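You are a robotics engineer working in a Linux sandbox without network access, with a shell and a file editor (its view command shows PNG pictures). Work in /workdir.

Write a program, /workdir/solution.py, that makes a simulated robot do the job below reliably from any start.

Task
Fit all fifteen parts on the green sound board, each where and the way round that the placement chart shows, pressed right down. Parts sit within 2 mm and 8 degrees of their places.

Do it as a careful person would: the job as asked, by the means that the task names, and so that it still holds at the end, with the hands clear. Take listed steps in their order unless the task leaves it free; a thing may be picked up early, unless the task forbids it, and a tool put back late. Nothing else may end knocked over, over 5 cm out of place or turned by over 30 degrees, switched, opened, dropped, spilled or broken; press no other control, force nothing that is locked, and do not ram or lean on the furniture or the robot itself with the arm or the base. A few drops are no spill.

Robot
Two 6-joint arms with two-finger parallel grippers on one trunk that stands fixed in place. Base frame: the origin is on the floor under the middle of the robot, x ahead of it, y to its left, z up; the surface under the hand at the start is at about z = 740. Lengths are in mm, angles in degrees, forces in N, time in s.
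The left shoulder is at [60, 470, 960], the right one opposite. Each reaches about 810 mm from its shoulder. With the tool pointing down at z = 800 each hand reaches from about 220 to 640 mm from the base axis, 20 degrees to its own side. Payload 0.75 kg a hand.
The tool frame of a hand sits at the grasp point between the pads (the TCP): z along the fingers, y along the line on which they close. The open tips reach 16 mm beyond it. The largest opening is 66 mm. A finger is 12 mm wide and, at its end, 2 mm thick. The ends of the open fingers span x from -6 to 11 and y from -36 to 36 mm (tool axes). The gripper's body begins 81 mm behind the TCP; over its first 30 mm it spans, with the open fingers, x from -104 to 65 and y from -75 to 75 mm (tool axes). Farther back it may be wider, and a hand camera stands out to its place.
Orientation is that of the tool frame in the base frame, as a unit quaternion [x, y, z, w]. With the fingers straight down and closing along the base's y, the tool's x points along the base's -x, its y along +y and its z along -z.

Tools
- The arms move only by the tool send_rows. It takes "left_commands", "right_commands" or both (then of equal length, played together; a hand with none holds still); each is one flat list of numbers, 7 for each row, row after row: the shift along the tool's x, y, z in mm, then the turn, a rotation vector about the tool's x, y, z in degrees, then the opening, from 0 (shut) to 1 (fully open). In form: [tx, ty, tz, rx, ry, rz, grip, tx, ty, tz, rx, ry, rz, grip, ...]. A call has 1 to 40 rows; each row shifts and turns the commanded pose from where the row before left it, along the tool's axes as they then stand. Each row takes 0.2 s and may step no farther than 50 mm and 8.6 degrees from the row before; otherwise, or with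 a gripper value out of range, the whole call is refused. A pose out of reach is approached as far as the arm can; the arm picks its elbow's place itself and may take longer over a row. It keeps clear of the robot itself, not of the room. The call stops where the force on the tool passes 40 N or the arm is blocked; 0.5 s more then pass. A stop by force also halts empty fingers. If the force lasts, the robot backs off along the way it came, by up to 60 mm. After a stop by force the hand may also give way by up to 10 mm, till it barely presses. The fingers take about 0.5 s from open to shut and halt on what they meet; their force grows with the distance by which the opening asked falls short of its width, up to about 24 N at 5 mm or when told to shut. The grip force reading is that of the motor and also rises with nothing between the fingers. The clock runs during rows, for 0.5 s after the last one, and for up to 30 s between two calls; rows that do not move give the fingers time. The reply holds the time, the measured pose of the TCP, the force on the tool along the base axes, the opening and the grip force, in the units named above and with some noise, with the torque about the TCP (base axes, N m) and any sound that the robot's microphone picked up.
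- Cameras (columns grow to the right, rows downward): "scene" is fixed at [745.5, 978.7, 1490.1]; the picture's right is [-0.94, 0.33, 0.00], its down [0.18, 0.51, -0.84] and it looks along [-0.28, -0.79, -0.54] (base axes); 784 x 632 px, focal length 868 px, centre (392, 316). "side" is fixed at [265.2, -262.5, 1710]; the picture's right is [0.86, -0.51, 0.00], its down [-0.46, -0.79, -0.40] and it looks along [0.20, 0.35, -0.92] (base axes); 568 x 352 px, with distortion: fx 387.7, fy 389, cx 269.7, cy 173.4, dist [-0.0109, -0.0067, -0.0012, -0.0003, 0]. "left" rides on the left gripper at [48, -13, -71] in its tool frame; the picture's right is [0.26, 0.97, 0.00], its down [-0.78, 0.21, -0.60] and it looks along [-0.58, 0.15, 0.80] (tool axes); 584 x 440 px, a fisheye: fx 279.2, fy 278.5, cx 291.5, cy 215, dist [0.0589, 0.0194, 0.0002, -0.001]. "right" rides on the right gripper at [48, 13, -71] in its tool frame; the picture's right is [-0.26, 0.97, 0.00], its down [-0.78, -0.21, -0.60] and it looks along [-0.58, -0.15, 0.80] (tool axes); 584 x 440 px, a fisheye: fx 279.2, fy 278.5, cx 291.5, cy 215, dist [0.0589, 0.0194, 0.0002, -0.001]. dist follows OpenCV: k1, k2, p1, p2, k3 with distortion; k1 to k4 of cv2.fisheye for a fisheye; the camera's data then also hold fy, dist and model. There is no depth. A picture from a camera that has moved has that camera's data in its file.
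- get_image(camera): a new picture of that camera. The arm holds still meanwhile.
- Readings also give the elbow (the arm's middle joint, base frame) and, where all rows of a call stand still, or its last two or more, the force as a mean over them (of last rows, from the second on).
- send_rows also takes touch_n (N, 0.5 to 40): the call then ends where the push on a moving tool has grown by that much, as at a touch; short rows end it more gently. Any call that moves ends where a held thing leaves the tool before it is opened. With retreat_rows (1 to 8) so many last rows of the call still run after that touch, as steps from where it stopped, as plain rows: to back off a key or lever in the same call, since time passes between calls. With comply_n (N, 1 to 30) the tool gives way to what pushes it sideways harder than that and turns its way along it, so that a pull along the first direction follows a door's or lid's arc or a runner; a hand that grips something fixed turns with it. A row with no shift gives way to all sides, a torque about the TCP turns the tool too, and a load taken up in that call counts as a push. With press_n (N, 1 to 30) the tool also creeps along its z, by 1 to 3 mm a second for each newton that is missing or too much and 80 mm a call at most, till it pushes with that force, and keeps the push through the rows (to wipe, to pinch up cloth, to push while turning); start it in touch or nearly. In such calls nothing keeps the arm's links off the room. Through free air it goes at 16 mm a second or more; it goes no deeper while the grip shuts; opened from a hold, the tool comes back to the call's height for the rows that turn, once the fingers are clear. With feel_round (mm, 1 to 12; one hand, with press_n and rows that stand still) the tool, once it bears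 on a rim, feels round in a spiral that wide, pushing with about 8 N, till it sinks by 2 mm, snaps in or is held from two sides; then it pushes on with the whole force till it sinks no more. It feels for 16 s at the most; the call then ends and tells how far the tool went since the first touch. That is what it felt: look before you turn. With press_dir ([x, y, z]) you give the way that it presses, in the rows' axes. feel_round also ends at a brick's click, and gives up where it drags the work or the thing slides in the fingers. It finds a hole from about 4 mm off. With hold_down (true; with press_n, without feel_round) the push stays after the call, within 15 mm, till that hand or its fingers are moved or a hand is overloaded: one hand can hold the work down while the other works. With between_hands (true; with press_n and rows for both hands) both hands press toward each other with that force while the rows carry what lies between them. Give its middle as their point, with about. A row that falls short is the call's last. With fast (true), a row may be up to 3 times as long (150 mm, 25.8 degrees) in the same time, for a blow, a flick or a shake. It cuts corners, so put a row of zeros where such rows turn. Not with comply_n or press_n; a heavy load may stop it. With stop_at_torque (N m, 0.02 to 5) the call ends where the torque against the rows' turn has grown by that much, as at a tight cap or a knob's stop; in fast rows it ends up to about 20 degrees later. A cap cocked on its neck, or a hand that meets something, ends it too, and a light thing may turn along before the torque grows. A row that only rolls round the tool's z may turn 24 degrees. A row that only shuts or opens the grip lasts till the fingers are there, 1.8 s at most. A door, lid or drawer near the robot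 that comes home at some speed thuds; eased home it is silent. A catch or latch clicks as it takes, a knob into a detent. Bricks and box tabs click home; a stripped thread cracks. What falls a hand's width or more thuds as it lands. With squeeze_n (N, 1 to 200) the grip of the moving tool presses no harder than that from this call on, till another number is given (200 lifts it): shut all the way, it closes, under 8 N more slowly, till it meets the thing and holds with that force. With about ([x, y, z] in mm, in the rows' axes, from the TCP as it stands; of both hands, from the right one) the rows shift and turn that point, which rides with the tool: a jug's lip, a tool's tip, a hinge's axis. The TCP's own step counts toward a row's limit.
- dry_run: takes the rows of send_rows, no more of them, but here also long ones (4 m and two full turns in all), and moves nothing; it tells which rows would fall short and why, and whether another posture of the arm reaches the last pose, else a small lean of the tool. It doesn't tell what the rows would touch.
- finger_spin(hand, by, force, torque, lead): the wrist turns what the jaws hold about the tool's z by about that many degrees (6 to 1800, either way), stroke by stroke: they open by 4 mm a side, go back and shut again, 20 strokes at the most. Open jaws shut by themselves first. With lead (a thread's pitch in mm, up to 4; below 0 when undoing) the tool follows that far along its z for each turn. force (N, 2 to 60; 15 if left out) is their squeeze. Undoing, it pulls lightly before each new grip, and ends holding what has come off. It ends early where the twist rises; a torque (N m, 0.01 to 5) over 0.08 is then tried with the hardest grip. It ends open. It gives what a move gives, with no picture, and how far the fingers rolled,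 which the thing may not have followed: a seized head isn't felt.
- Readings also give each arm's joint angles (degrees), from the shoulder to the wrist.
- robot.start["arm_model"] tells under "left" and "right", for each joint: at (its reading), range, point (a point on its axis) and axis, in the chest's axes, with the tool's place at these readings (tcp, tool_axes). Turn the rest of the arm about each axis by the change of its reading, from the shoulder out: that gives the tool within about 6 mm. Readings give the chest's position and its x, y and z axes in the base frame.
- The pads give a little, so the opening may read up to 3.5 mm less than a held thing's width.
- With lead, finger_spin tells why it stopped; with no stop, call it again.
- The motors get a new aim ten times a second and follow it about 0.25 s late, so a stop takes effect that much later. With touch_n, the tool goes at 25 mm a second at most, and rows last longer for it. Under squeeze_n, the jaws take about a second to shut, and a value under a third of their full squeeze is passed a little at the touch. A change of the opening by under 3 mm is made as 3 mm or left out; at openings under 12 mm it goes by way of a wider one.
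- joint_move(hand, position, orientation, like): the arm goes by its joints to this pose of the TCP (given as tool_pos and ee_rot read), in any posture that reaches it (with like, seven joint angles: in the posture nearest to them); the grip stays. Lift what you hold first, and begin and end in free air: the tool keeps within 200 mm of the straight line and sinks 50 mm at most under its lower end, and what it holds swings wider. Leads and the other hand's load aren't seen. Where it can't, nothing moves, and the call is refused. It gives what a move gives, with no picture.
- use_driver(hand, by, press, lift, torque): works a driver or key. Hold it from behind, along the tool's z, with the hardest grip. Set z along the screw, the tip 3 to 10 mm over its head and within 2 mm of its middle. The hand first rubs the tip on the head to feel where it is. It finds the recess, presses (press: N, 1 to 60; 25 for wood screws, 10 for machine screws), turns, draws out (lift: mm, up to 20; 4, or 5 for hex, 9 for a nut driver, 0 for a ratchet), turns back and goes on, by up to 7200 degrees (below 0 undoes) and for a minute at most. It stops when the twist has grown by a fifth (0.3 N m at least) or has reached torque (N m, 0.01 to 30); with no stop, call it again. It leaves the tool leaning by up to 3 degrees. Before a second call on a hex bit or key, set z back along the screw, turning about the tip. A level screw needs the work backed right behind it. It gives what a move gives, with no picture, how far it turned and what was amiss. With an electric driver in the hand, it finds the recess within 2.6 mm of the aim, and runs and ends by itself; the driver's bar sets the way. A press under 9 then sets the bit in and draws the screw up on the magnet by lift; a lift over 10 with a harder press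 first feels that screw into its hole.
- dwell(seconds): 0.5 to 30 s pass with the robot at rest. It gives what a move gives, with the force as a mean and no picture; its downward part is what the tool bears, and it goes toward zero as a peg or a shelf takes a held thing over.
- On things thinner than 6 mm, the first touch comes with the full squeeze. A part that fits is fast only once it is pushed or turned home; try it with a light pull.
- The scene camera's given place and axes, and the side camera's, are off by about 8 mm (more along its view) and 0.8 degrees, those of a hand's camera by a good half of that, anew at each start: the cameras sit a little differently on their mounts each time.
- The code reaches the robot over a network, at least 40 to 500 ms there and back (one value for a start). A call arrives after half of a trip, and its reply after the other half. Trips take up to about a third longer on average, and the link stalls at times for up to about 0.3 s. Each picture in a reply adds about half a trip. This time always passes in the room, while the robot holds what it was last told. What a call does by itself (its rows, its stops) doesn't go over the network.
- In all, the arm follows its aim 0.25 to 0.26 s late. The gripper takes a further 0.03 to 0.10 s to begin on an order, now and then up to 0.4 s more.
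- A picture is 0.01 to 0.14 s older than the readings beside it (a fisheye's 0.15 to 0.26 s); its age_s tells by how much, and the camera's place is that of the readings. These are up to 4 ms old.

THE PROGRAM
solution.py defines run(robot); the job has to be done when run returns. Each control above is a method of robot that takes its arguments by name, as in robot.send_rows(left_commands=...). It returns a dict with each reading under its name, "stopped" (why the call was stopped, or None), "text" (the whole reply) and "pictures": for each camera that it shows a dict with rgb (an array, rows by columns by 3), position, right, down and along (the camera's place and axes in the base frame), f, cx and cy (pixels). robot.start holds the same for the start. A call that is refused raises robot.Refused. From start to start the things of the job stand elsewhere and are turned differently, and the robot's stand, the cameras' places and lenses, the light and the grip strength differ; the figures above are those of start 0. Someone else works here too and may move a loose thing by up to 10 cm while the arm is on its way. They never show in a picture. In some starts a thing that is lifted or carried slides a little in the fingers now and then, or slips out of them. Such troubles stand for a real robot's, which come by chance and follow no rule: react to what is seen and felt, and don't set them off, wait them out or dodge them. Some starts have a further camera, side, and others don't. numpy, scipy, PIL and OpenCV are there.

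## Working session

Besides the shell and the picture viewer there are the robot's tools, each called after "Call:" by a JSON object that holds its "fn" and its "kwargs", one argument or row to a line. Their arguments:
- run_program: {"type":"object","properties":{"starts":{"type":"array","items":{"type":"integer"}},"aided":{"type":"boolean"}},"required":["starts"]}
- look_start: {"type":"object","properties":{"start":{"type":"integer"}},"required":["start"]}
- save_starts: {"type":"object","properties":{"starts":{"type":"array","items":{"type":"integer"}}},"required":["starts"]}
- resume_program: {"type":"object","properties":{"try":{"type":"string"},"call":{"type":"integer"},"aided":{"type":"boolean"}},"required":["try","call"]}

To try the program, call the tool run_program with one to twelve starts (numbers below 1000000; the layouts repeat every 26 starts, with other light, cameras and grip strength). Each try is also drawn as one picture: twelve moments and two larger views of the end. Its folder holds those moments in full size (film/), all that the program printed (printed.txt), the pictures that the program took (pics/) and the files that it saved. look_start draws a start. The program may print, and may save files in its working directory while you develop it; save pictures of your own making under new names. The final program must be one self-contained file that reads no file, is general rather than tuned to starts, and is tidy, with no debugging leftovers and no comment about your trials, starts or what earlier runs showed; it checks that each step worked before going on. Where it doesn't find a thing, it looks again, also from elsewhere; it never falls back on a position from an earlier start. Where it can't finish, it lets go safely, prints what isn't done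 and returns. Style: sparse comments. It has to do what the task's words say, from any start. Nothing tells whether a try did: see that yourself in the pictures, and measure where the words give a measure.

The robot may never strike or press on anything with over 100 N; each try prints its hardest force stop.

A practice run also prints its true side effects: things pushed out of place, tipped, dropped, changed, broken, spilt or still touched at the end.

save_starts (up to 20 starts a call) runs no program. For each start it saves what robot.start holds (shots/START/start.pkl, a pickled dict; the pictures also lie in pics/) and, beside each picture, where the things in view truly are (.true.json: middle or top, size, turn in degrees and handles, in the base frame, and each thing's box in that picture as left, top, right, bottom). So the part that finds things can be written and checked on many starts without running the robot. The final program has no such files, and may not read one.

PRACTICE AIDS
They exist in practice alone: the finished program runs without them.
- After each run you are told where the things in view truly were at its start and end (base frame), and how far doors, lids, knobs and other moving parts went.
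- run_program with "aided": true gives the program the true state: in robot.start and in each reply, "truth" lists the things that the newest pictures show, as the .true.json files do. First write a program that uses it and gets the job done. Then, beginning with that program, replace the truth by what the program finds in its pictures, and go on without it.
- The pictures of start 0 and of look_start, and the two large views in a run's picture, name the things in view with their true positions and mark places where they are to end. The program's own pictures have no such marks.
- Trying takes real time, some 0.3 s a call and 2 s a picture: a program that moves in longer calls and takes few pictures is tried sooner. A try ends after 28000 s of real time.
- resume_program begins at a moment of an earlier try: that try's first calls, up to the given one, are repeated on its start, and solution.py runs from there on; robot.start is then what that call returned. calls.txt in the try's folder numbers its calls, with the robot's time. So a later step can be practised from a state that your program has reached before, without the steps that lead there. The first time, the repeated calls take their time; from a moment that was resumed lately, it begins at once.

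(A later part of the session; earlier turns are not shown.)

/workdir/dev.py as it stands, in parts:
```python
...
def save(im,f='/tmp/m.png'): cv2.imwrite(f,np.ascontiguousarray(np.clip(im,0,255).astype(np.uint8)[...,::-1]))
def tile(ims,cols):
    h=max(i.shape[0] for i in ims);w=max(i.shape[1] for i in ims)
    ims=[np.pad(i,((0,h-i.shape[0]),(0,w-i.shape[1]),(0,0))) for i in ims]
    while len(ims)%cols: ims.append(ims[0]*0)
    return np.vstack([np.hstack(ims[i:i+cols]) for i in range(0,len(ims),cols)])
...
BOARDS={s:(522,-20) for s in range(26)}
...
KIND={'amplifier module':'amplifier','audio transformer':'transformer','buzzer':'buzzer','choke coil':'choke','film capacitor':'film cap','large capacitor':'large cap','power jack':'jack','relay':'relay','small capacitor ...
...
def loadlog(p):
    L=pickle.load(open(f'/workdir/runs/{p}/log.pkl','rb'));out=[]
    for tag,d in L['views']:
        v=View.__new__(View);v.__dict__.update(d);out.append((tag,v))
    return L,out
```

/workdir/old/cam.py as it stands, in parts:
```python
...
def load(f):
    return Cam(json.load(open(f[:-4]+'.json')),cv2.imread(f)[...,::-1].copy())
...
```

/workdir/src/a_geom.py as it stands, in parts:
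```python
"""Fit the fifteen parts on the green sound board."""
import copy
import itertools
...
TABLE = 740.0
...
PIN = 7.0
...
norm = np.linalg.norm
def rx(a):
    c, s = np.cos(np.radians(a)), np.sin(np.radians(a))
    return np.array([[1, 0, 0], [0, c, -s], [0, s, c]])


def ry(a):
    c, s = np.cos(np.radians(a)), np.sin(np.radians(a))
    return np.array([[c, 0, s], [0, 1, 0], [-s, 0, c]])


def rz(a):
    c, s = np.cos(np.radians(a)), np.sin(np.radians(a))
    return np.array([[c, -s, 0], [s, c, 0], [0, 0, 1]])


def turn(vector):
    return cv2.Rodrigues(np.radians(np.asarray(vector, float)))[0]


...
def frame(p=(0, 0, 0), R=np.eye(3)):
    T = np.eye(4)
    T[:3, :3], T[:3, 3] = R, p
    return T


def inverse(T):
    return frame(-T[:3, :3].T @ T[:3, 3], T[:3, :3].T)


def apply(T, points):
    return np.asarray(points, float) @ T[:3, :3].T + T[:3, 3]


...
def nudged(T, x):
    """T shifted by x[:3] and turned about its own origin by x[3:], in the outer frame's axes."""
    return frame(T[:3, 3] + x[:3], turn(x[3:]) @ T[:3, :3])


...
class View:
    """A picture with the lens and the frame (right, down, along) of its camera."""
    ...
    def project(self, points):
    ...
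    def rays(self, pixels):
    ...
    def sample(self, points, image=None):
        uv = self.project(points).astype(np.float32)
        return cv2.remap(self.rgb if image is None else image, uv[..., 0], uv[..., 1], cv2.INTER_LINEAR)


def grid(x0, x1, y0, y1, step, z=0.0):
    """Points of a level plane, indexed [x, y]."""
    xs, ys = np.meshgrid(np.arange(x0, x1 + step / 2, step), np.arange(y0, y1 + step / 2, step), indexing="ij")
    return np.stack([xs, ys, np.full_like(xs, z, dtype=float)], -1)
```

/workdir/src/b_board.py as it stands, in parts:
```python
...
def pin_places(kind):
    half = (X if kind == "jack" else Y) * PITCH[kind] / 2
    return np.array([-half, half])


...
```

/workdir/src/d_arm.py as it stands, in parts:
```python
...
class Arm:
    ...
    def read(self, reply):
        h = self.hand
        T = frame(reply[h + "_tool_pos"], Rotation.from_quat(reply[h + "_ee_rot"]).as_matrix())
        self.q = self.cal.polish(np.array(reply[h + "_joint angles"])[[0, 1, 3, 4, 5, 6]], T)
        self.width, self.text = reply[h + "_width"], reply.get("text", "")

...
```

View /tmp/m.png

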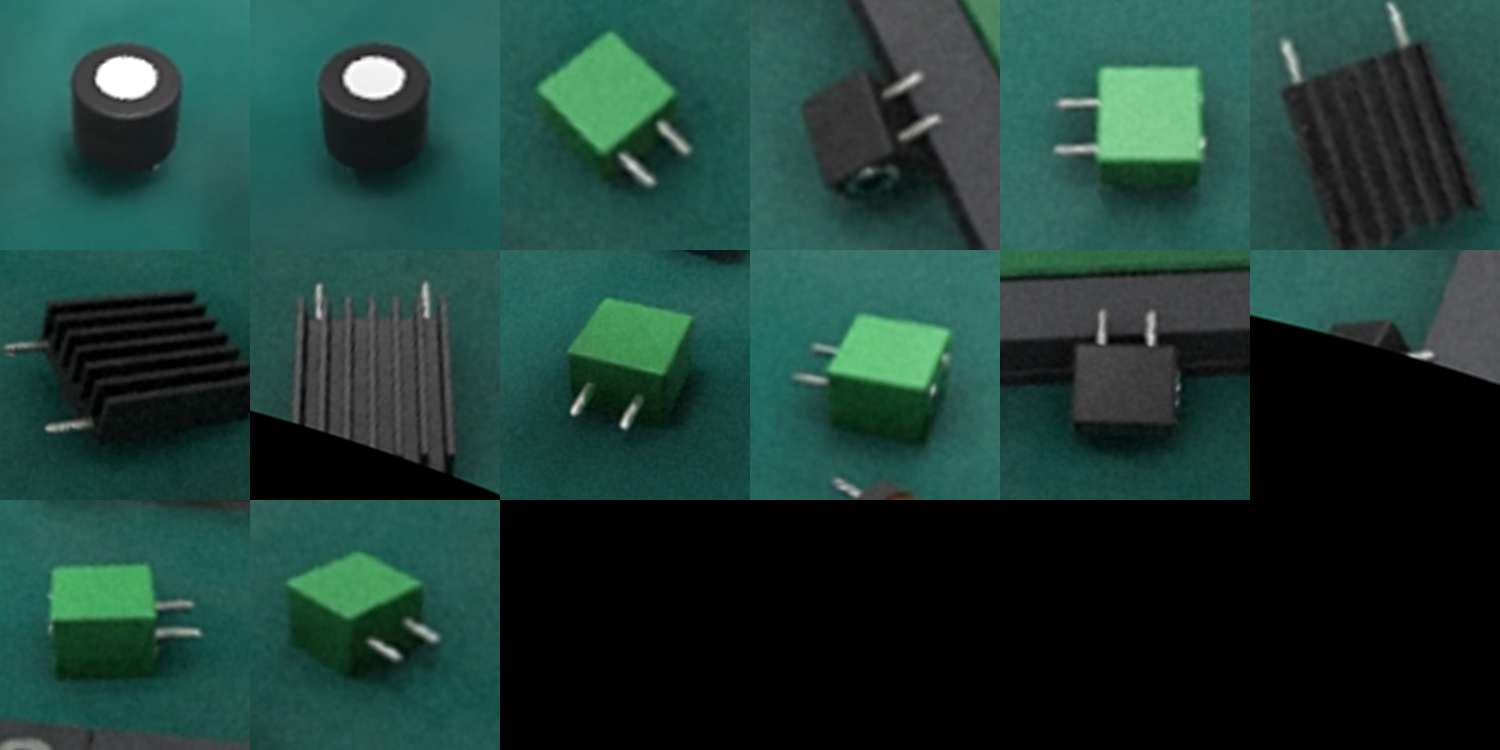

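```bash
cd /workdir && cat > src/e_shapes.py <<'E'


# ---------------------------------------------------------------- shapes

SLABS = np.array([X, Y, Z, -X, -Y, -Z])


def box(colour, x, y, z):
    """A span is a half width or a pair of ends."""
    low, high = np.array([(-s, s) if np.isscalar(s) else s for s in (x, y, z)], float).T
    return dict(colour=colour, normals=SLABS, offsets=np.r_[high, -low], low=low, high=high, wall=None)


def rod(colour, radius, span, at=(0, 0, 0), axis=2, y_most=np.inf):
    spans = [span if i == axis else (at[i] - radius, at[i] + radius) for i in range(3)]
    spans[1] = (spans[1][0], min(spans[1][1], y_most))
    return dict(box(colour, *spans), wall=(np.array(at, float), np.arange(3) != axis, radius))


class Shape:
    """A union of convex pieces."""

    def __init__(self, *pieces):
        self.pieces = pieces
        self.colours = np.array([list(COLOURS).index(p["colour"]) for p in pieces])
        self.low, self.high = np.min([p["low"] for p in pieces], 0), np.max([p["high"] for p in pieces], 0)
        self.middle, self.radius = (self.low + self.high) / 2, norm(self.high - self.low) / 2
        self.corners = np.array(list(itertools.product(*zip(self.low, self.high))))

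    def cast(self, T, eye, rays):
        """For each ray: how far along it the shape is met, and the facet (colour * 8 + face, or -1)."""
        eye, d = apply(inverse(T), eye), (T[:3, :3].T @ rays.reshape(-1, 3).T).astype(np.float32)
        depth, facet = np.full(d.shape[1], np.inf, np.float32), np.full(d.shape[1], -1, np.int16)
        lengths = (d * d).sum(0)
        for colour, piece in zip(self.colours, self.pieces):
            to, size = (piece["low"] + piece["high"]) / 2 - eye, (piece["high"] - piece["low"]) / 2
            near = np.flatnonzero((to.astype(np.float32) @ d) ** 2 > lengths * float(to @ to - size @ size))
            r = d[:, near]
            slope = piece["normals"].astype(np.float32) @ r + np.float32(1e-9)
            t = (piece["offsets"] - piece["normals"] @ eye).astype(np.float32)[:, None] / slope
            enter, leave = np.where(slope < 0, t, -np.inf), np.where(slope > 0, t, np.inf).min(0)
            if piece["wall"]:
                at, across, radius = piece["wall"]
                e, r = (eye - at)[across], r[across].astype(float)
                a, b = (r * r).sum(0) + 1e-12, e @ r
                root = np.sqrt(np.maximum(b * b - a * (e @ e - radius ** 2), 0))
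                enter, leave = np.vstack([enter, (-b - root) / a]), np.minimum(leave, (root - b) / a)
            first = enter.max(0)
            hit = (first < leave) & (first > 0) & (first < depth[near])
            depth[near[hit]], facet[near[hit]] = first[hit], colour * 8 + enter[:, hit].argmax(0)
        return depth.reshape(rays.shape[:-1]), facet.reshape(rays.shape[:-1])

    def distance(self, points):
        """Roughly how far points lie outside the shape; negative inside."""
        least = np.full(points.shape[:-1], np.inf)
        for piece in self.pieces:
            d = (points @ piece["normals"].T - piece["offsets"]).max(-1)
            if piece["wall"]:
                at, across, radius = piece["wall"]
                d = np.maximum(d, norm((points - at)[..., across], axis=-1) - radius)
            least = np.minimum(least, d)
        return least


def part_shape(kind, *pieces):
    return Shape(*pieces, *[rod("metal", .8, (-PIN, 0), at) for at in pin_places(kind)])


def capacitor(kind, colour, r, h):
    return part_shape(kind, rod(colour, r, (0, h)), rod("white", r + .05, (.4, h - .4), y_most=-.77 * r),
                      rod("grey", r * .85, (h, h + .05)), box("white", r * .4, (-.9 * r, -.5 * r), (h, h + .1)))


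def finger(side, width):
    """One tapered finger in the tool frame."""
    normals = np.array([[1, 0, .3], [-1, 0, .42], [0, side, .45], [0, -side, -.07], Z, -Z])
    through = np.array([[7.5, 0, 16], [-3.5, 0, 16], [0, side * (width / 2 + 1.5), 16],
                        [0, side * width / 2, 16], [0, 0, 16], [0, 0, -42]])
    normals /= norm(normals, axis=1, keepdims=True)
    y = sorted([side * width / 2, side * (width / 2 + 28)])
    tip = dict(box("black", 30, y, (-42, 16)), normals=normals, offsets=(normals * through).sum(1))
    return [tip, box("black", (-31, 29), sorted([side * (width / 2 + 5), side * (width / 2 + 28)]), (-76, -38))]


def gripper(width):
    return Shape(*finger(1, width), *finger(-1, width), box("black", 21, 77, (-102, -74)),
                 box("black", (-41, 31), 22, (-200, -84)), box("black", (-116, -40), 24, (-143, -94)))
E
cat > src/d2_colours.py <<'E'
E
rm src/d2_colours.py
cat > src/d_colours.py <<'E'


# ---------------------------------------------------------------- colours

MAT = np.array([40, 100, 88.0])
# Usual red, green and blue beside a mat of the above colour; spread of brightness and of hue.
COLOURS = {
    "mat": (40, 100, 88, .25, .05), "black": (30, 30, 30, .35, .05), "holder": (55, 55, 58, .3, .05),
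    "metal": (140, 145, 138, .3, .07), "white": (190, 190, 182, .22, .04), "grey": (100, 105, 100, .35, .08),
    "sky": (38, 95, 165, .3, .09), "navy": (28, 48, 110, .3, .1), "green": (55, 135, 68, .35, .07),
    "yellow": (165, 135, 28, .35, .12), "copper": (120, 68, 32, .35, .14), "brown": (70, 42, 32, .3, .1),
    "red": (125, 38, 34, .3, .1), "pink": (185, 130, 132, .3, .05), "board": (52, 110, 52, .3, .09),
    "brass": (150, 110, 45, .35, .12),
}
E
mv src/d_arm.py src/h_arm.py
cat >> src/e_shapes.py <<'E'


PARTS = {
    "buzzer": part_shape("buzzer", rod("black", 8.5, (0, 12)), rod("white", 4.7, (12, 12.05))),
    "jack": part_shape("jack", box("black", 7.5, 5.5, (0, 13)), rod("grey", 4.3, (-8, -7.5), (0, 0, 7), 0),
                       rod("black", 3, (-8.05, -7.5), (0, 0, 7), 0)),
    "relay": part_shape("relay", box("sky", 7.75, 9.5, (0, 16))),
    "terminal": part_shape("terminal", box("green", 6, 8, (0, 15.5)),
                           *[rod("grey", 2.7, (15.5, 16), (0, y, 0)) for y in (-4, 4)],
                           *[box("black", (-6.05, -6), (y - 2.4, y + 2.4), (3, 8)) for y in (-4, 4)]),
    "film cap": part_shape("film cap", box("yellow", 4.5, 9.5, (0, 16))),
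    "choke": part_shape("choke", rod("holder", 7.5, (0, 3)), rod("copper", 7.1, (3, 14)), rod("holder", 7.5, (14, 17))),
    "volume": part_shape("volume", box("grey", 7, 7.5, (0, 8)), rod("white", 6, (8, 22))),
    "transformer": part_shape("transformer", box("grey", 5, 11, (0, 20)), box("yellow", 9, 6, (0, 16))),
    "small cap": capacitor("small cap", "brown", 6.5, 21),
    "large cap": capacitor("large cap", "navy", 9, 30),
    "voice module": part_shape("voice module", box("black", 2.5, 11, (0, 6)), box("red", (0, 2), 13, (6, 27)),
                               box("white", (-4, 0), 8, (10, 23))),
    "amplifier": part_shape("amplifier", box("black", (-2, 8), 12, (0, 28)), box("black", (-6, -2), 8, (0, 14))),
}
PADS = {colour: Shape(box(colour, 90, 50, (0, 12))) for colour in ("white", "pink")}
HOLDER = Shape(box("holder", 76, 104, (-14, -.1)), box("board", 62, 90, (-1, 0)))
E
cat > src/f_sight.py <<'E'


# ---------------------------------------------------------------- fitting shapes to pictures

class Thing:
    def __init__(self, kind, shape, T):
        self.kind, self.shape, self.T = kind, shape, T

    @property
    def centre(self):
        return apply(self.T, self.shape.middle)

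    def at(self, T):
        return Thing(self.kind, self.shape, T)

    def moved(self, x):
        """Shifted by x[:3] and turned about its centre by x[3:]."""
        return self.at(nudged(frame(self.centre), x) @ frame(-self.centre) @ self.T)


def balance(view):
    """Channel gains that give the mat its usual colour."""
    c = view.rgb[::4, ::4].reshape(-1, 3).astype(np.float32)
    r, g, b = c.T
    mat = c[(g > 35) & (g > 1.6 * r) & (b > .72 * g) & (b < 1.05 * g)]
    return (MAT / np.median(mat, 0) if len(mat) > 200 else np.ones(3)).astype(np.float32)


def likelihoods(rgb):
    """Log likelihood of each known colour, in a new first axis."""
    x, out = np.log(rgb + 12), []
    for *usual, bright, hue in COLOURS.values():
        usual = np.array(usual, np.float32)
        d, along = x - np.log(usual + 12), usual / (usual + 12)
        along /= norm(along)
        lit = d @ along
        off = (lit / (1.73 * bright)) ** 2 + ((d * d).sum(-1) - lit ** 2) / hue ** 2
        out.append(-3.5 * np.log1p(off / 4) - float(np.log(bright * hue * hue)))
    return np.array(out)


def blur(image, sigma):
    return cv2.GaussianBlur(image, (0, 0), sigma, borderType=cv2.BORDER_REPLICATE)


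class Patch:
    """Part of a picture, resampled at the given points, with what is known to lie along each ray."""

    def __init__(self, view, points, things):
        self.eye, self.rays = view.T[:3, 3], points - view.T[:3, 3]
        self.rgb = view.sample(points).astype(np.float32) * balance(view)
        self.valid = view.sample(points, view.free) > 0
        i, j = np.array(points.shape[:2]) // 2
        uv = view.project(points[i:i + 2, j:j + 2])
        self.area = abs(np.linalg.det([uv[1, 0] - uv[0, 0], uv[0, 1] - uv[0, 0]]))
        self.depth = np.where(self.rays[..., 2] < 0, (TABLE - 3 - self.eye[2]) / self.rays[..., 2], np.inf)
        self.behind = np.zeros(self.depth.shape, np.int16)
        for thing in things:
            depth, facet = thing.shape.cast(thing.T, self.eye, self.rays)
            self.behind = np.where(depth < self.depth, facet // 8, self.behind)
            self.depth = np.minimum(depth, self.depth)

    def render(self, thing):
        depth, facet = thing.shape.cast(thing.T, self.eye, self.rays)
        return np.where(depth < self.depth + .01, facet, -1)

    @functools.cached_property
    def evidence(self):
        """For each colour, how much better it explains each cell than what is known to be there."""
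        like = likelihoods(self.rgb)
        known = np.max([np.where(cv2.dilate((self.behind == c).astype(np.uint8), np.ones((3, 3))), like[c], -99)
                        for c in np.unique(self.behind)], 0)
        return (np.clip(like - known, -6, 6) * self.valid * self.area).astype(np.float32)

    def score(self, thing):
        facet = self.render(thing)
        return np.take_along_axis(self.evidence, facet[None] // 8, 0)[0][facet >= 0].sum()

    def palette(self, facets):
        """Paint for a rendering: each facet's colour as the picture shows it nearby."""
        pixel = self.area ** -.5
        paints = {}
        for f in np.unique(facets):
            pure = (blur((facets == f).astype(np.float32), pixel) ** 4 * self.valid)[..., None]
            total = blur(np.concatenate([self.rgb * pure, pure], -1), 2.5 * pixel) + 1e-4 * np.dstack(
                [self.rgb, np.ones_like(pure)])
            paints[f] = total[..., :3] / total[..., 3:]

        def paint(facets):
            image = self.rgb.copy()
            for f, colour in paints.items():
                np.copyto(image, colour, where=(facets == f)[..., None])
            return blur(image, pixel)
        return paint


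def facing(view, thing, things, margin=4):
    """The patch across the line of sight that holds the thing."""
    eye, centre = view.T[:3, 3], thing.centre
    sight = centre - eye
    a = np.cross(sight, [.31, .52, .8])
    axes = np.array([a / norm(a), np.cross(sight, a) / norm(sight) / norm(a)])
    corners = apply(thing.T, thing.shape.corners) - eye
    flat = corners @ axes.T * (sight @ sight / (corners @ sight))[:, None]
    low, high = flat.min(0) - margin, flat.max(0) + margin
    step = max(.7 * norm(sight) / view.f[0], (high - low).max() / 170)
    return Patch(view, centre + grid(low[0], high[0], low[1], high[1], step)[..., :2] @ axes, things)


def align(patches, vary, spread, steps, rounds=6):
    """The x for which the thing vary(x) lines up with the pictures' edges, and its spread."""
    x, slopes = np.zeros(len(steps)), {}
    for n in range(rounds):
        H, g = np.diag(np.asarray(spread, float) ** -2), -x / np.square(spread)
        for patch in patches:
            facets, pixel = patch.render(vary(x)), patch.area ** -.5
            paint = patch.palette(facets)
            drawn = paint(facets)
            if n % 2 == 0:
                slopes[patch] = [(patch.render(vary(x + d)), patch.render(vary(x - d))) for d in np.diag(steps)]
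            J = np.array([(paint(a) - paint(b)) / (2 * s) for (a, b), s in zip(slopes[patch], steps)])
            miss = blur(patch.rgb, .6 * pixel) - drawn
            contrast = blur(sum(d * d for d in np.gradient(drawn, axis=(0, 1))).sum(-1), pixel) * pixel ** 2
            weight = patch.valid * patch.area / (30 + contrast + .3 * blur((miss * miss).sum(-1), pixel))
            weighed = (J * weight[..., None]).reshape(len(x), -1)
            H, g = H + weighed @ J.reshape(len(x), -1).T, g + weighed @ miss.ravel()
        step = np.clip(1.3 * np.linalg.solve(H, g), -3 * np.array(steps), 3 * np.array(steps))
        x = x + step
        if abs(step / steps).max() < .08:
            break
    return x, np.sqrt(np.diag(np.linalg.inv(H)))
E
sed -i 's/^import copy$/import copy\nimport functools/' src/a_geom.py
cat >> dev.py <<'E'
def overlay(view,thing,things=(),n=200,r=None,others=()):
    r=r or thing.shape.radius+2;p=thing.centre
    d=p-view.T[:3,3];d/=norm(d);a=np.cross(d,[.02,0,1]);a/=norm(a);b=np.cross(d,a)
    g=np.linspace(-r,r,n);P=p+g[None,:,None]*a+g[:,None,None]*b
    uv=view.project(P).astype(np.float32);im=cv2.remap(view.rgb,uv[...,0],uv[...,1],cv2.INTER_CUBIC)
    im=(np.clip(im*balance(view)*1.1,0,255)/255)**.8*255
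    for t,col in [(thing,(255,0,255))]+[(o,(255,255,0)) for o in others]:
        f=t.shape.cast(t.T,view.T[:3,3],P-view.T[:3,3])[1]
        e=(f!=np.roll(f,1,0))|(f!=np.roll(f,1,1));e&=(np.indices(f.shape).sum(0)%4<2);im[e]=col
    return im.astype(np.uint8)
def rest_pose(shape,R,p,z=TABLE):
    c=np.vstack([np.array(list(itertools.product(*zip(q['low'],q['high'])))) for q in shape.pieces])@R.T
    m=R@shape.middle;return frame([p[0]-m[0],p[1]-m[1],z-c[:,2].min()],R)
E
cat > t_boot.py <<'E'
exec(open('/workdir/dev.py').read())
FACES={'upright':np.eye(3),'front':ry(90),'back':ry(-90),'right':rx(-90),'left':rx(90)}
data=[]
for s in (4,9,13,22,2):
    L,V=loadlog(f'020_start{s}');off=L['board'][:3,3]-np.r_[BOARDS[s],754]
    for t in L['truth']:
        vs=[v for tag,v in V if tag==(t['name'],tuple(t['centre']))]
        if len(vs)<2 or (s,t['name']) in ((4,'choke coil'),(9,'film capacitor')): continue
        k=KIND[t['name']];sh=PARTS[k];p=np.array(t['centre'])+off
        for v in vs: v.free[:]=1;v.free[[0,-1]]=0;v.free[:,[0,-1]]=0
        ps=[Patch(v,grid(-40,40,-40,40,.8)+p,[]) for v in vs]
        t0=time.time();c=[]
        for fn,F in FACES.items():
            if (fn=='upright')!=(t['tilt']<45):continue
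            for yaw in range(4):
                R=rz(t['yaw']+90*yaw)@F
                if fn!='upright': a=np.cross(Z,R[:,2]);R=turn(a*(t['tilt']-90))@R
                th=Thing(k,sh,frame(p-R@sh.middle,R));c.append((sum(q.score(th) for q in ps),fn,yaw,th))
        c.sort(key=lambda c:-c[0]);th=c[0][3];t1=time.time()
        x,sd=align([facing(v,th,[]) for v in vs],th.moved,[2,2,2,5,5,5],[.4,.4,.4,2,2,2],8)
        print(s,k,t['tilt'],[(int(a[0]),a[1],a[2]) for a in c[:2]],x,sd[[0,5]],round(t1-t0,2),round(time.time()-t1,2))
        data.append((s,k,th.moved(x).T,[v.__dict__ for v in vs],c[0][1]))
pickle.dump(data,open('boot.pkl','wb'))
E
python t_boot.py | sort -k2,3 | cut -c1-170
```

```text
13 amplifier 105 [(21979, 'back', 1), (18652, 'right', 2)] [-0.41  0.58 -0.89 -0.35  0.09 -0.5 ] [0.03 0.13] 0.12 1.11
22 amplifier 105 [(22356, 'back', 1), (18234, 'front', 3)] [ 0.05 -0.44 -0.67  1.99  1.18  2.75] [0.03 0.12] 0.09 1.38
4 amplifier 105 [(45067, 'back', 1), (40791, 'front', 3)] [-0.26  0.17 -0.59 -0.32  0.18  0.55] [0.02 0.09] 0.19 1.55
9 amplifier 105 [(27720, 'back', 1), (23943, 'front', 3)] [ 0.11  0.27 -0.77  3.36  3.89 -0.48] [0.02 0.11] 0.12 1.65
13 buzzer 0 [(14468, 'upright', 0), (14468, 'upright', 2)] [-0.16  0.92  1.48 -0.46 -0.32  1.19] [0.03 1.96] 0.06 1.09
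22 buzzer 0 [(12565, 'upright', 0), (12565, 'upright', 2)] [ 0.38  0.16  1.34 -0.29  0.42 -2.65] [0.05 1.65] 0.04 0.91
4 buzzer 0 [(16886, 'upright', 1), (16886, 'upright', 3)] [ -0.06  -0.03   0.64  -0.32   0.23 -13.33] [0.03 3.18] 0.07 0.98
9 buzzer 0 [(18390, 'upright', 1), (18390, 'upright', 3)] [ 0.3   0.48  0.5  -0.25 -0.64 13.67] [0.03 2.01] 0.07 1.0
13 choke 90 [(12758, 'right', 1), (12758, 'left', 3)] [ 0.48 -0.04  0.62 -0.82  1.77  0.48] [0.03 0.18] 0.13 1.21
22 choke 90 [(10825, 'right', 1), (10825, 'left', 3)] [ 0.71  0.3   0.89  5.91  2.43 -1.88] [0.03 0.2 ] 0.14 0.89
9 choke 90 [(12406, 'right', 1), (12406, 'left', 3)] [-0.05 -0.37  1.13  0.44 -1.35  1.06] [0.03 0.17] 0.13 0.81
13 film cap 90 [(18157, 'front', 3), (18157, 'back', 1)] [ 0.09 -0.17  0.35 -0.29 -1.03 -0.75] [0.02 0.15] 0.11 0.25
2 film cap 90 [(13289, 'front', 3), (13289, 'back', 1)] [-0.33 -2.05  0.35 -0.73 -0.83 -1.87] [0.03 0.19] 0.09 0.74
22 film cap 90 [(16244, 'front', 3), (16244, 'back', 1)] [-0.23  0.24  1.51 -0.12  0.76 -0.29] [0.03 0.15] 0.08 0.62
4 film cap 90 [(27413, 'front', 3), (27413, 'back', 1)] [-0.73 -0.73  0.91 -0.52  0.4   0.04] [0.02 0.13] 0.15 0.95
13 jack 116 [(10938, 'back', 1), (10640, 'front', 3)] [ -0.2   -0.32   0.29 -12.82  -2.6   -0.67] [0.05 0.4 ] 0.1 0.81
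4 jack 119 [(11981, 'left', 3), (11816, 'right', 1)] [-0.62 -0.25 -0.19 -4.81  4.95 -3.29] [0.06 0.37] 0.16 1.2
22 jack 90 [(9580, 'left', 3), (9263, 'right', 1)] [ 0.31 -0.    1.34  1.95  1.14  0.54] [0.03 0.21] 0.12 0.92
9 jack 90 [(8862, 'right', 1), (8573, 'left', 3)] [ 0.47 -0.12  0.33 -0.59 -1.9   0.41] [0.04 0.26] 0.13 0.65
13 large cap 0 [(27368, 'upright', 1), (20270, 'upright', 3)] [ 0.25  0.99  0.77  0.09  0.02 -0.46] [0.02 0.2 ] 0.06 2.44
13 large cap 90 [(22707, 'right', 1), (15141, 'right', 3)] [-0.23  0.26  0.41  0.52  0.29 -0.26] [0.03 0.1 ] 0.14 1.15
2 large cap 90 [(19162, 'right', 1), (10917, 'right', 3)] [-0.64  0.16 -0.1  -0.06 -0.02  0.63] [0.03 0.11] 0.14 0.89
22 large cap 90 [(21137, 'right', 1), (10669, 'right', 3)] [-0.27  0.02  0.42 -0.28  0.44 -0.34] [0.03 0.11] 0.13 0.83
22 large cap 90 [(23727, 'right', 1), (14182, 'right', 3)] [-0.8  -0.36  0.55 -0.3   0.47 -0.3 ] [0.03 0.09] 0.15 1.42
4 large cap 90 [(26463, 'right', 1), (15614, 'right', 3)] [ 0.18 -0.14 -0.05 -0.39 -0.37  0.2 ] [0.03 0.12] 0.24 1.53
4 large cap 90 [(28933, 'right', 1), (18564, 'right', 3)] [-0.42 -0.27  0.49  0.22  0.24 -0.47] [0.02 0.08] 0.17 1.15
9 large cap 90 [(20924, 'right', 1), (14382, 'right', 3)] [ 0.61 -0.33  0.74 -0.68 -0.36  0.6 ] [0.03 0.1 ] 0.15 1.38
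9 large cap 90 [(24101, 'right', 1), (14614, 'right', 3)] [ 0.18 -0.07  0.08 -0.5   0.69 -0.14] [0.02 0.1 ] 0.16 0.59
13 relay 90 [(15461, 'front', 3), (15461, 'back', 1)] [ 0.19  0.76 -0.19  1.13 -0.65 -1.26] [0.04 0.18] 0.1 0.65
2 relay 90 [(18351, 'front', 3), (18351, 'back', 1)] [-0.58 -0.87 -0.64 -0.7  -0.47 -0.53] [0.03 0.17] 0.1 0.41
22 relay 90 [(15412, 'front', 3), (15412, 'back', 1)] [-0.14 -0.13 -0.4  -0.86 -0.8  -0.57] [0.03 0.17] 0.1 0.43
4 relay 90 [(12725, 'front', 3), (12725, 'back', 1)] [ 0.04 -0.33 -0.2  -1.33 -0.64  0.11] [0.02 0.16] 0.12 0.86
9 relay 90 [(25606, 'front', 3), (25606, 'back', 1)] [-1.06 -0.64 -0.51  0.76  0.73 -0.2 ] [0.02 0.14] 0.14 1.1
13 small cap 90 [(11212, 'right', 1), (8320, 'left', 3)] [ 0.31 -0.2   1.07 -0.71  0.6   0.02] [0.03 0.14] 0.15 0.83
13 small cap 90 [(12704, 'right', 1), (9579, 'left', 3)] [-0.23 -0.49  0.76 -0.13 -0.92  0.15] [0.03 0.14] 0.15 1.2
2 small cap 90 [(11308, 'right', 1), (9608, 'left', 3)] [-1.02  0.67  0.14  0.34  0.21  0.67] [0.04 0.22] 0.12 1.23
2 small cap 90 [(11829, 'right', 1), (9755, 'front', 2)] [-1.    0.92  0.1  -1.87  0.66 -1.4 ] [0.04 0.14] 0.13 1.24
22 small cap 90 [(12199, 'right', 1), (9735, 'left', 3)] [-0.41 -0.51  0.66  0.26  0.49 -0.47] [0.03 0.13] 0.12 0.54
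22 small cap 90 [(14179, 'right', 1), (11778, 'left', 3)] [-0.58 -0.21  0.31 -0.62  0.78 -0.6 ] [0.03 0.15] 0.13 0.61
4 small cap 90 [(11435, 'right', 1), (9208, 'left', 3)] [-0.2   0.25  1.53 -0.28 -0.54 -0.27] [0.03 0.15] 0.11 0.87
4 small cap 90 [(12228, 'right', 1), (9030, 'right', 3)] [ 0.34  0.05  1.01  0.85 -0.58  0.36] [0.03 0.14] 0.15 1.09
9 small cap 90 [(10809, 'right', 1), (7946, 'right', 3)] [ 0.56 -0.24  1.16 -2.81 -0.68 -2.52] [0.03 0.18] 0.12 1.32
9 small cap 90 [(13973, 'right', 1), (11951, 'right', 3)] [ 0.09  0.55  0.97  0.04  0.25 -0.12] [0.03 0.17] 0.15 1.18
13 terminal 0 [(14385, 'upright', 1), (14080, 'upright', 3)] [-0.03 -0.35  1.27 -0.27 -1.45  0.52] [0.03 0.18] 0.06 0.79
13 terminal 90 [(10819, 'back', 1), (9387, 'right', 2)] [ 0.27  0.74 -0.26  0.1  -1.   -0.32] [0.03 0.19] 0.14 0.54
2 terminal 90 [(12080, 'back', 1), (9710, 'right', 2)] [-1.53  0.88 -0.36 -0.5   0.98 -0.62] [0.03 0.17] 0.11 0.57
2 terminal 90 [(8915, 'back', 1), (8037, 'left', 0)] [-0.86  2.04 -0.67 -1.41 -0.79  0.97] [0.03 0.19] 0.12 0.91
22 terminal 90 [(10457, 'back', 1), (8996, 'left', 0)] [-0.6   0.25  0.3  -1.   -0.27  0.95] [0.03 0.23] 0.12 0.41
22 terminal 90 [(11759, 'back', 1), (10202, 'left', 0)] [-0.86 -0.47 -0.45 -0.99  0.14  0.22] [0.03 0.19] 0.13 0.59
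4 terminal 90 [(12553, 'back', 1), (11095, 'left', 0)] [-0.46  0.24  0.73 -0.78 -0.43  0.31] [0.03 0.2 ] 0.19 0.7
4 terminal 90 [(20338, 'back', 1), (16314, 'front', 3)] [ 0.27 -0.03 -0.23 -0.32 -0.41 -1.66] [0.02 0.13] 0.18 0.99
9 terminal 90 [(13315, 'back', 1), (13009, 'left', 0)] [ 0.07  1.27  0.05 -2.34 -2.59  0.43] [0.04 0.2 ] 0.2 1.53
9 terminal 90 [(13463, 'back', 1), (11425, 'right', 2)] [-0.29 -0.4  -0.31 -0.14  1.85 -1.05] [0.03 0.17] 0.14 0.82
13 transformer 90 [(16019, 'front', 3), (16019, 'back', 1)] [-0.14 -0.73  0.07 -2.28  0.54  0.31] [0.03 0.15] 0.12 1.08
22 transformer 90 [(18072, 'front', 3), (18072, 'back', 1)] [ 0.49  0.12  0.01 -2.93 -0.03 -0.13] [0.03 0.16] 0.13 0.78
4 transformer 90 [(19813, 'front', 3), (19813, 'back', 1)] [-0.67 -0.37 -0.03 -0.35  0.   -1.03] [0.02 0.11] 0.09 1.26
9 transformer 90 [(14463, 'front', 3), (14463, 'back', 1)] [ 0.22  0.29 -0.57 -0.54  0.32  0.18] [0.03 0.14] 0.12 0.82
13 voice module 0 [(21830, 'upright', 1), (12498, 'upright', 3)] [-1.25  0.3   0.17  0.56  2.24  1.18] [0.02 0.12] 0.06 1.65
22 voice module 0 [(23434, 'upright', 1), (13303, 'upright', 3)] [-0.76 -0.01  0.67  0.17  2.06  0.18] [0.03 0.13] 0.06 0.94
4 voice module 0 [(27199, 'upright', 1), (16306, 'upright', 2)] [-1.01 -0.1   0.01  0.01  1.86  0.28] [0.02 0.1 ] 0.09 2.43
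9 voice module 0 [(25149, 'upright', 1), (11450, 'upright', 2)] [-0.42 -0.03 -0.23 -0.74  1.68 -0.38] [0.02 0.11] 0.05 1.63
13 volume 94 [(10895, 'front', 3), (10895, 'back', 1)] [ 0.36  0.2  -0.66 -1.47  0.14  0.1 ] [0.03 0.14] 0.12 0.95
2 volume 94 [(10552, 'front', 3), (10552, 'back', 1)] [-0.44  0.1  -0.03  0.4  -1.33 -0.69] [0.03 0.14] 0.11 0.48
22 volume 94 [(9951, 'front', 3), (9951, 'back', 1)] [-0.16 -0.59  0.09 -1.25  0.38 -0.9 ] [0.03 0.15] 0.12 1.13
4 volume 94 [(24972, 'front', 3), (24972, 'back', 1)] [-0.12 -0.39  0.16 -0.25 -0.68  0.03] [0.02 0.11] 0.15 1.0
9 volume 97 [(9730, 'front', 3), (9730, 'back', 1)] [ 1.34  0.9  -1.08 -2.92 -6.28  0.63] [0.04 0.2 ] 0.12 1.12
```

```bash
cd /workdir && cat > t_dims.py <<'E'
exec(open('/workdir/dev.py').read())
data=pickle.load(open('boot.pkl','rb'))
def V(d):
    v=View.__new__(View);v.__dict__.update(d);return v
def ps(kind,pr,*pieces): return Shape(*pieces,*[rod('metal',pr,(-PIN,0),at) for at in pin_places(kind)])
def capa(kind,col): return lambda r,h,s,g,pr:ps(kind,pr,rod(col,r,(0,h)),rod('white',r+.05,(.3,h-.3),y_most=-s),rod('grey',g,(h,h+.05)),box('white',r*.4,(-.9*r,-.5*r),(h,h+.1)))
M={'buzzer':(lambda r,h,d:ps('buzzer',.8,rod('black',r,(0,h)),rod('white',d,(h,h+.05))),[8.5,12,4.7]),
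'jack':(lambda a,b,h,ro,ri,z,t:ps('jack',.8,box('black',a,b,(0,h)),rod('grey',ro,(-a-t,-a),(0,0,z),0),rod('black',ri,(-a-t-.05,-a),(0,0,z),0)),[7.5,5.5,13,4.3,3,7,.6]),
'relay':(lambda a,b,h,pr:ps('relay',pr,box('sky',a,b,(0,h))),[7.75,9.5,16,.8]),
'terminal':(lambda a,b,h,r,y0,t:ps('terminal',.8,box('green',a,b,(0,h)),*[rod('grey',r,(h,h+t),(0,y,0)) for y in(-y0,y0)]),[6,8,15.5,2.7,4,.5]),
'film cap':(lambda a,b,h,pr:ps('film cap',pr,box('yellow',a,b,(0,h))),[4.5,9.5,16,.8]),
'choke':(lambda r,c,a,b,h:ps('choke',.8,rod('holder',r,(0,a)),rod('copper',c,(a,b)),rod('holder',r,(b,h))),[7.5,7.1,3,14,17]),
'volume':(lambda a,b,h,r,t:ps('volume',.8,box('grey',a,b,(0,h)),rod('white',r,(h,t))),[7,7.5,8,6,22]),
'transformer':(lambda a,b,h,c,d,e,f:ps('transformer',.8,box('grey',a,b,(0,h)),box('yellow',c,d,(f,e))),[5,11,20,9,6,16,-.3]),
'small cap':(capa('small cap','brown'),[6.5,21,5,5.5,.8]),'large cap':(capa('large cap','navy'),[9,30,7,7.6,.8]),
'voice module':(lambda a0,a1,b,h,p0,p1,w,t,z0,c0,cw,c1,c2:ps('voice module',.8,box('black',(a0,a1),b,(0,h)),box('red',(p0,p1),w,(z0,t)),box('white',(c0,p0),cw,(c1,c2))),[-2.5,2.5,11,6,0,2,13,27,5,-4,8,10,23]),
'amplifier':(lambda a0,a1,b,h,c0,cw,c1,f,t:ps('amplifier',.8,box('black',(a0,f),b,(0,h)),box('black',(c0,a0),cw,(0,c1)),*[box('black',(f,a1),(y-t,y+t),(0,h)) for y in np.linspace(-b+t,b-t,7)]),[-2,8,12,28,-6,8,14,1.5,.7])}
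ims=[]
for k in sys.argv[1:] or M:
    make,p=M[k];p=np.array(p,float);obs=[[Thing(k,make(*p),T),[V(d) for d in vs]] for s,kk,T,vs,f in data if kk==k and not(k=='jack' and s in(4,13)) and (s,k)!=(9,'volume')][:5]
    for it in range(3):
        xs=[];ws=[]
        for o in obs:
            pa=[facing(v,o[0],[]) for v in o[1]];o[0].shape=make(*p)
            x,sd=align(pa,lambda x:Thing(k,make(*(p+x[6:])),o[0].moved(x[:6]).T),[1,1,1,3,3,3]+[.3]*len(p),[.4]*3+[2]*3+[.3]*len(p),4)
            o[0]=o[0].moved(x[:6]);xs.append(x[6:])
        p=p+np.mean(xs,0)
    print(k,p,'sd',np.std(xs,0),flush=True)
    for o in obs[:3]:
        o[0].shape=make(*p);ims+=[overlay(v,o[0],n=240) for v in o[1][:2]]
save(tile(ims,6),f'/tmp/d_{sys.argv[1][:3]}.png')
E
(python t_dims.py jack volume transformer 'voice module' amplifier > /tmp/a.txt &  python t_dims.py buzzer relay terminal 'film cap' choke 'small cap' 'large cap' > /tmp/b.txt; wait); cat /tmp/a.txt /tmp/b.txt
```

```text
jack [ 7.83  5.26 12.74  4.51  2.96  6.85  1.47] sd [0.07 0.11 0.23 0.4  0.2  0.26 0.42]
volume [ 6.33  7.41  8.81  5.77 21.72] sd [0.12 0.08 0.15 0.08 0.17]
transformer [ 4.03 10.98 19.83  8.07  6.09 15.61  0.17] sd [0.04 0.08 0.14 0.07 0.07 0.17 0.08]
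voice module [-3.32  3.6  11.89  7.12 -0.14  2.13 12.91 26.78  6.93 -3.15  7.88 10.52 22.86] sd [0.11 0.11 0.06 0.15 0.06 0.16 0.08 0.28 0.16 0.06 0.1  0.24 0.2 ]
amplifier [-4.5   6.85 12.31 27.66 -7.28  8.22 14.   -0.64  0.88] sd [0.38 0.27 0.09 0.65 0.33 0.28 0.   1.09 0.07]
buzzer [ 8.41 13.34  4.61] sd [0.15 0.6  0.04]
relay [ 7.6   9.42 15.99  0.7 ] sd [0.15 0.06 0.21 0.03]
terminal [ 5.98  7.87 15.65  3.13  3.68  0.62] sd [0.15 0.12 0.21 0.4  0.19 0.38]
film cap [ 4.19  9.5  16.05  0.7 ] sd [0.08 0.03 0.26 0.03]
choke [ 7.54  6.65  2.9  13.9  16.92] sd [0.15 0.12 0.14 0.05 0.02]
small cap [ 6.53 20.65  5.17  4.84  0.65] sd [0.09 0.12 0.12 0.14 0.03]
large cap [ 9.   29.53  7.02  6.83  0.75] sd [0.06 0.15 0.11 0.15 0.06]
```

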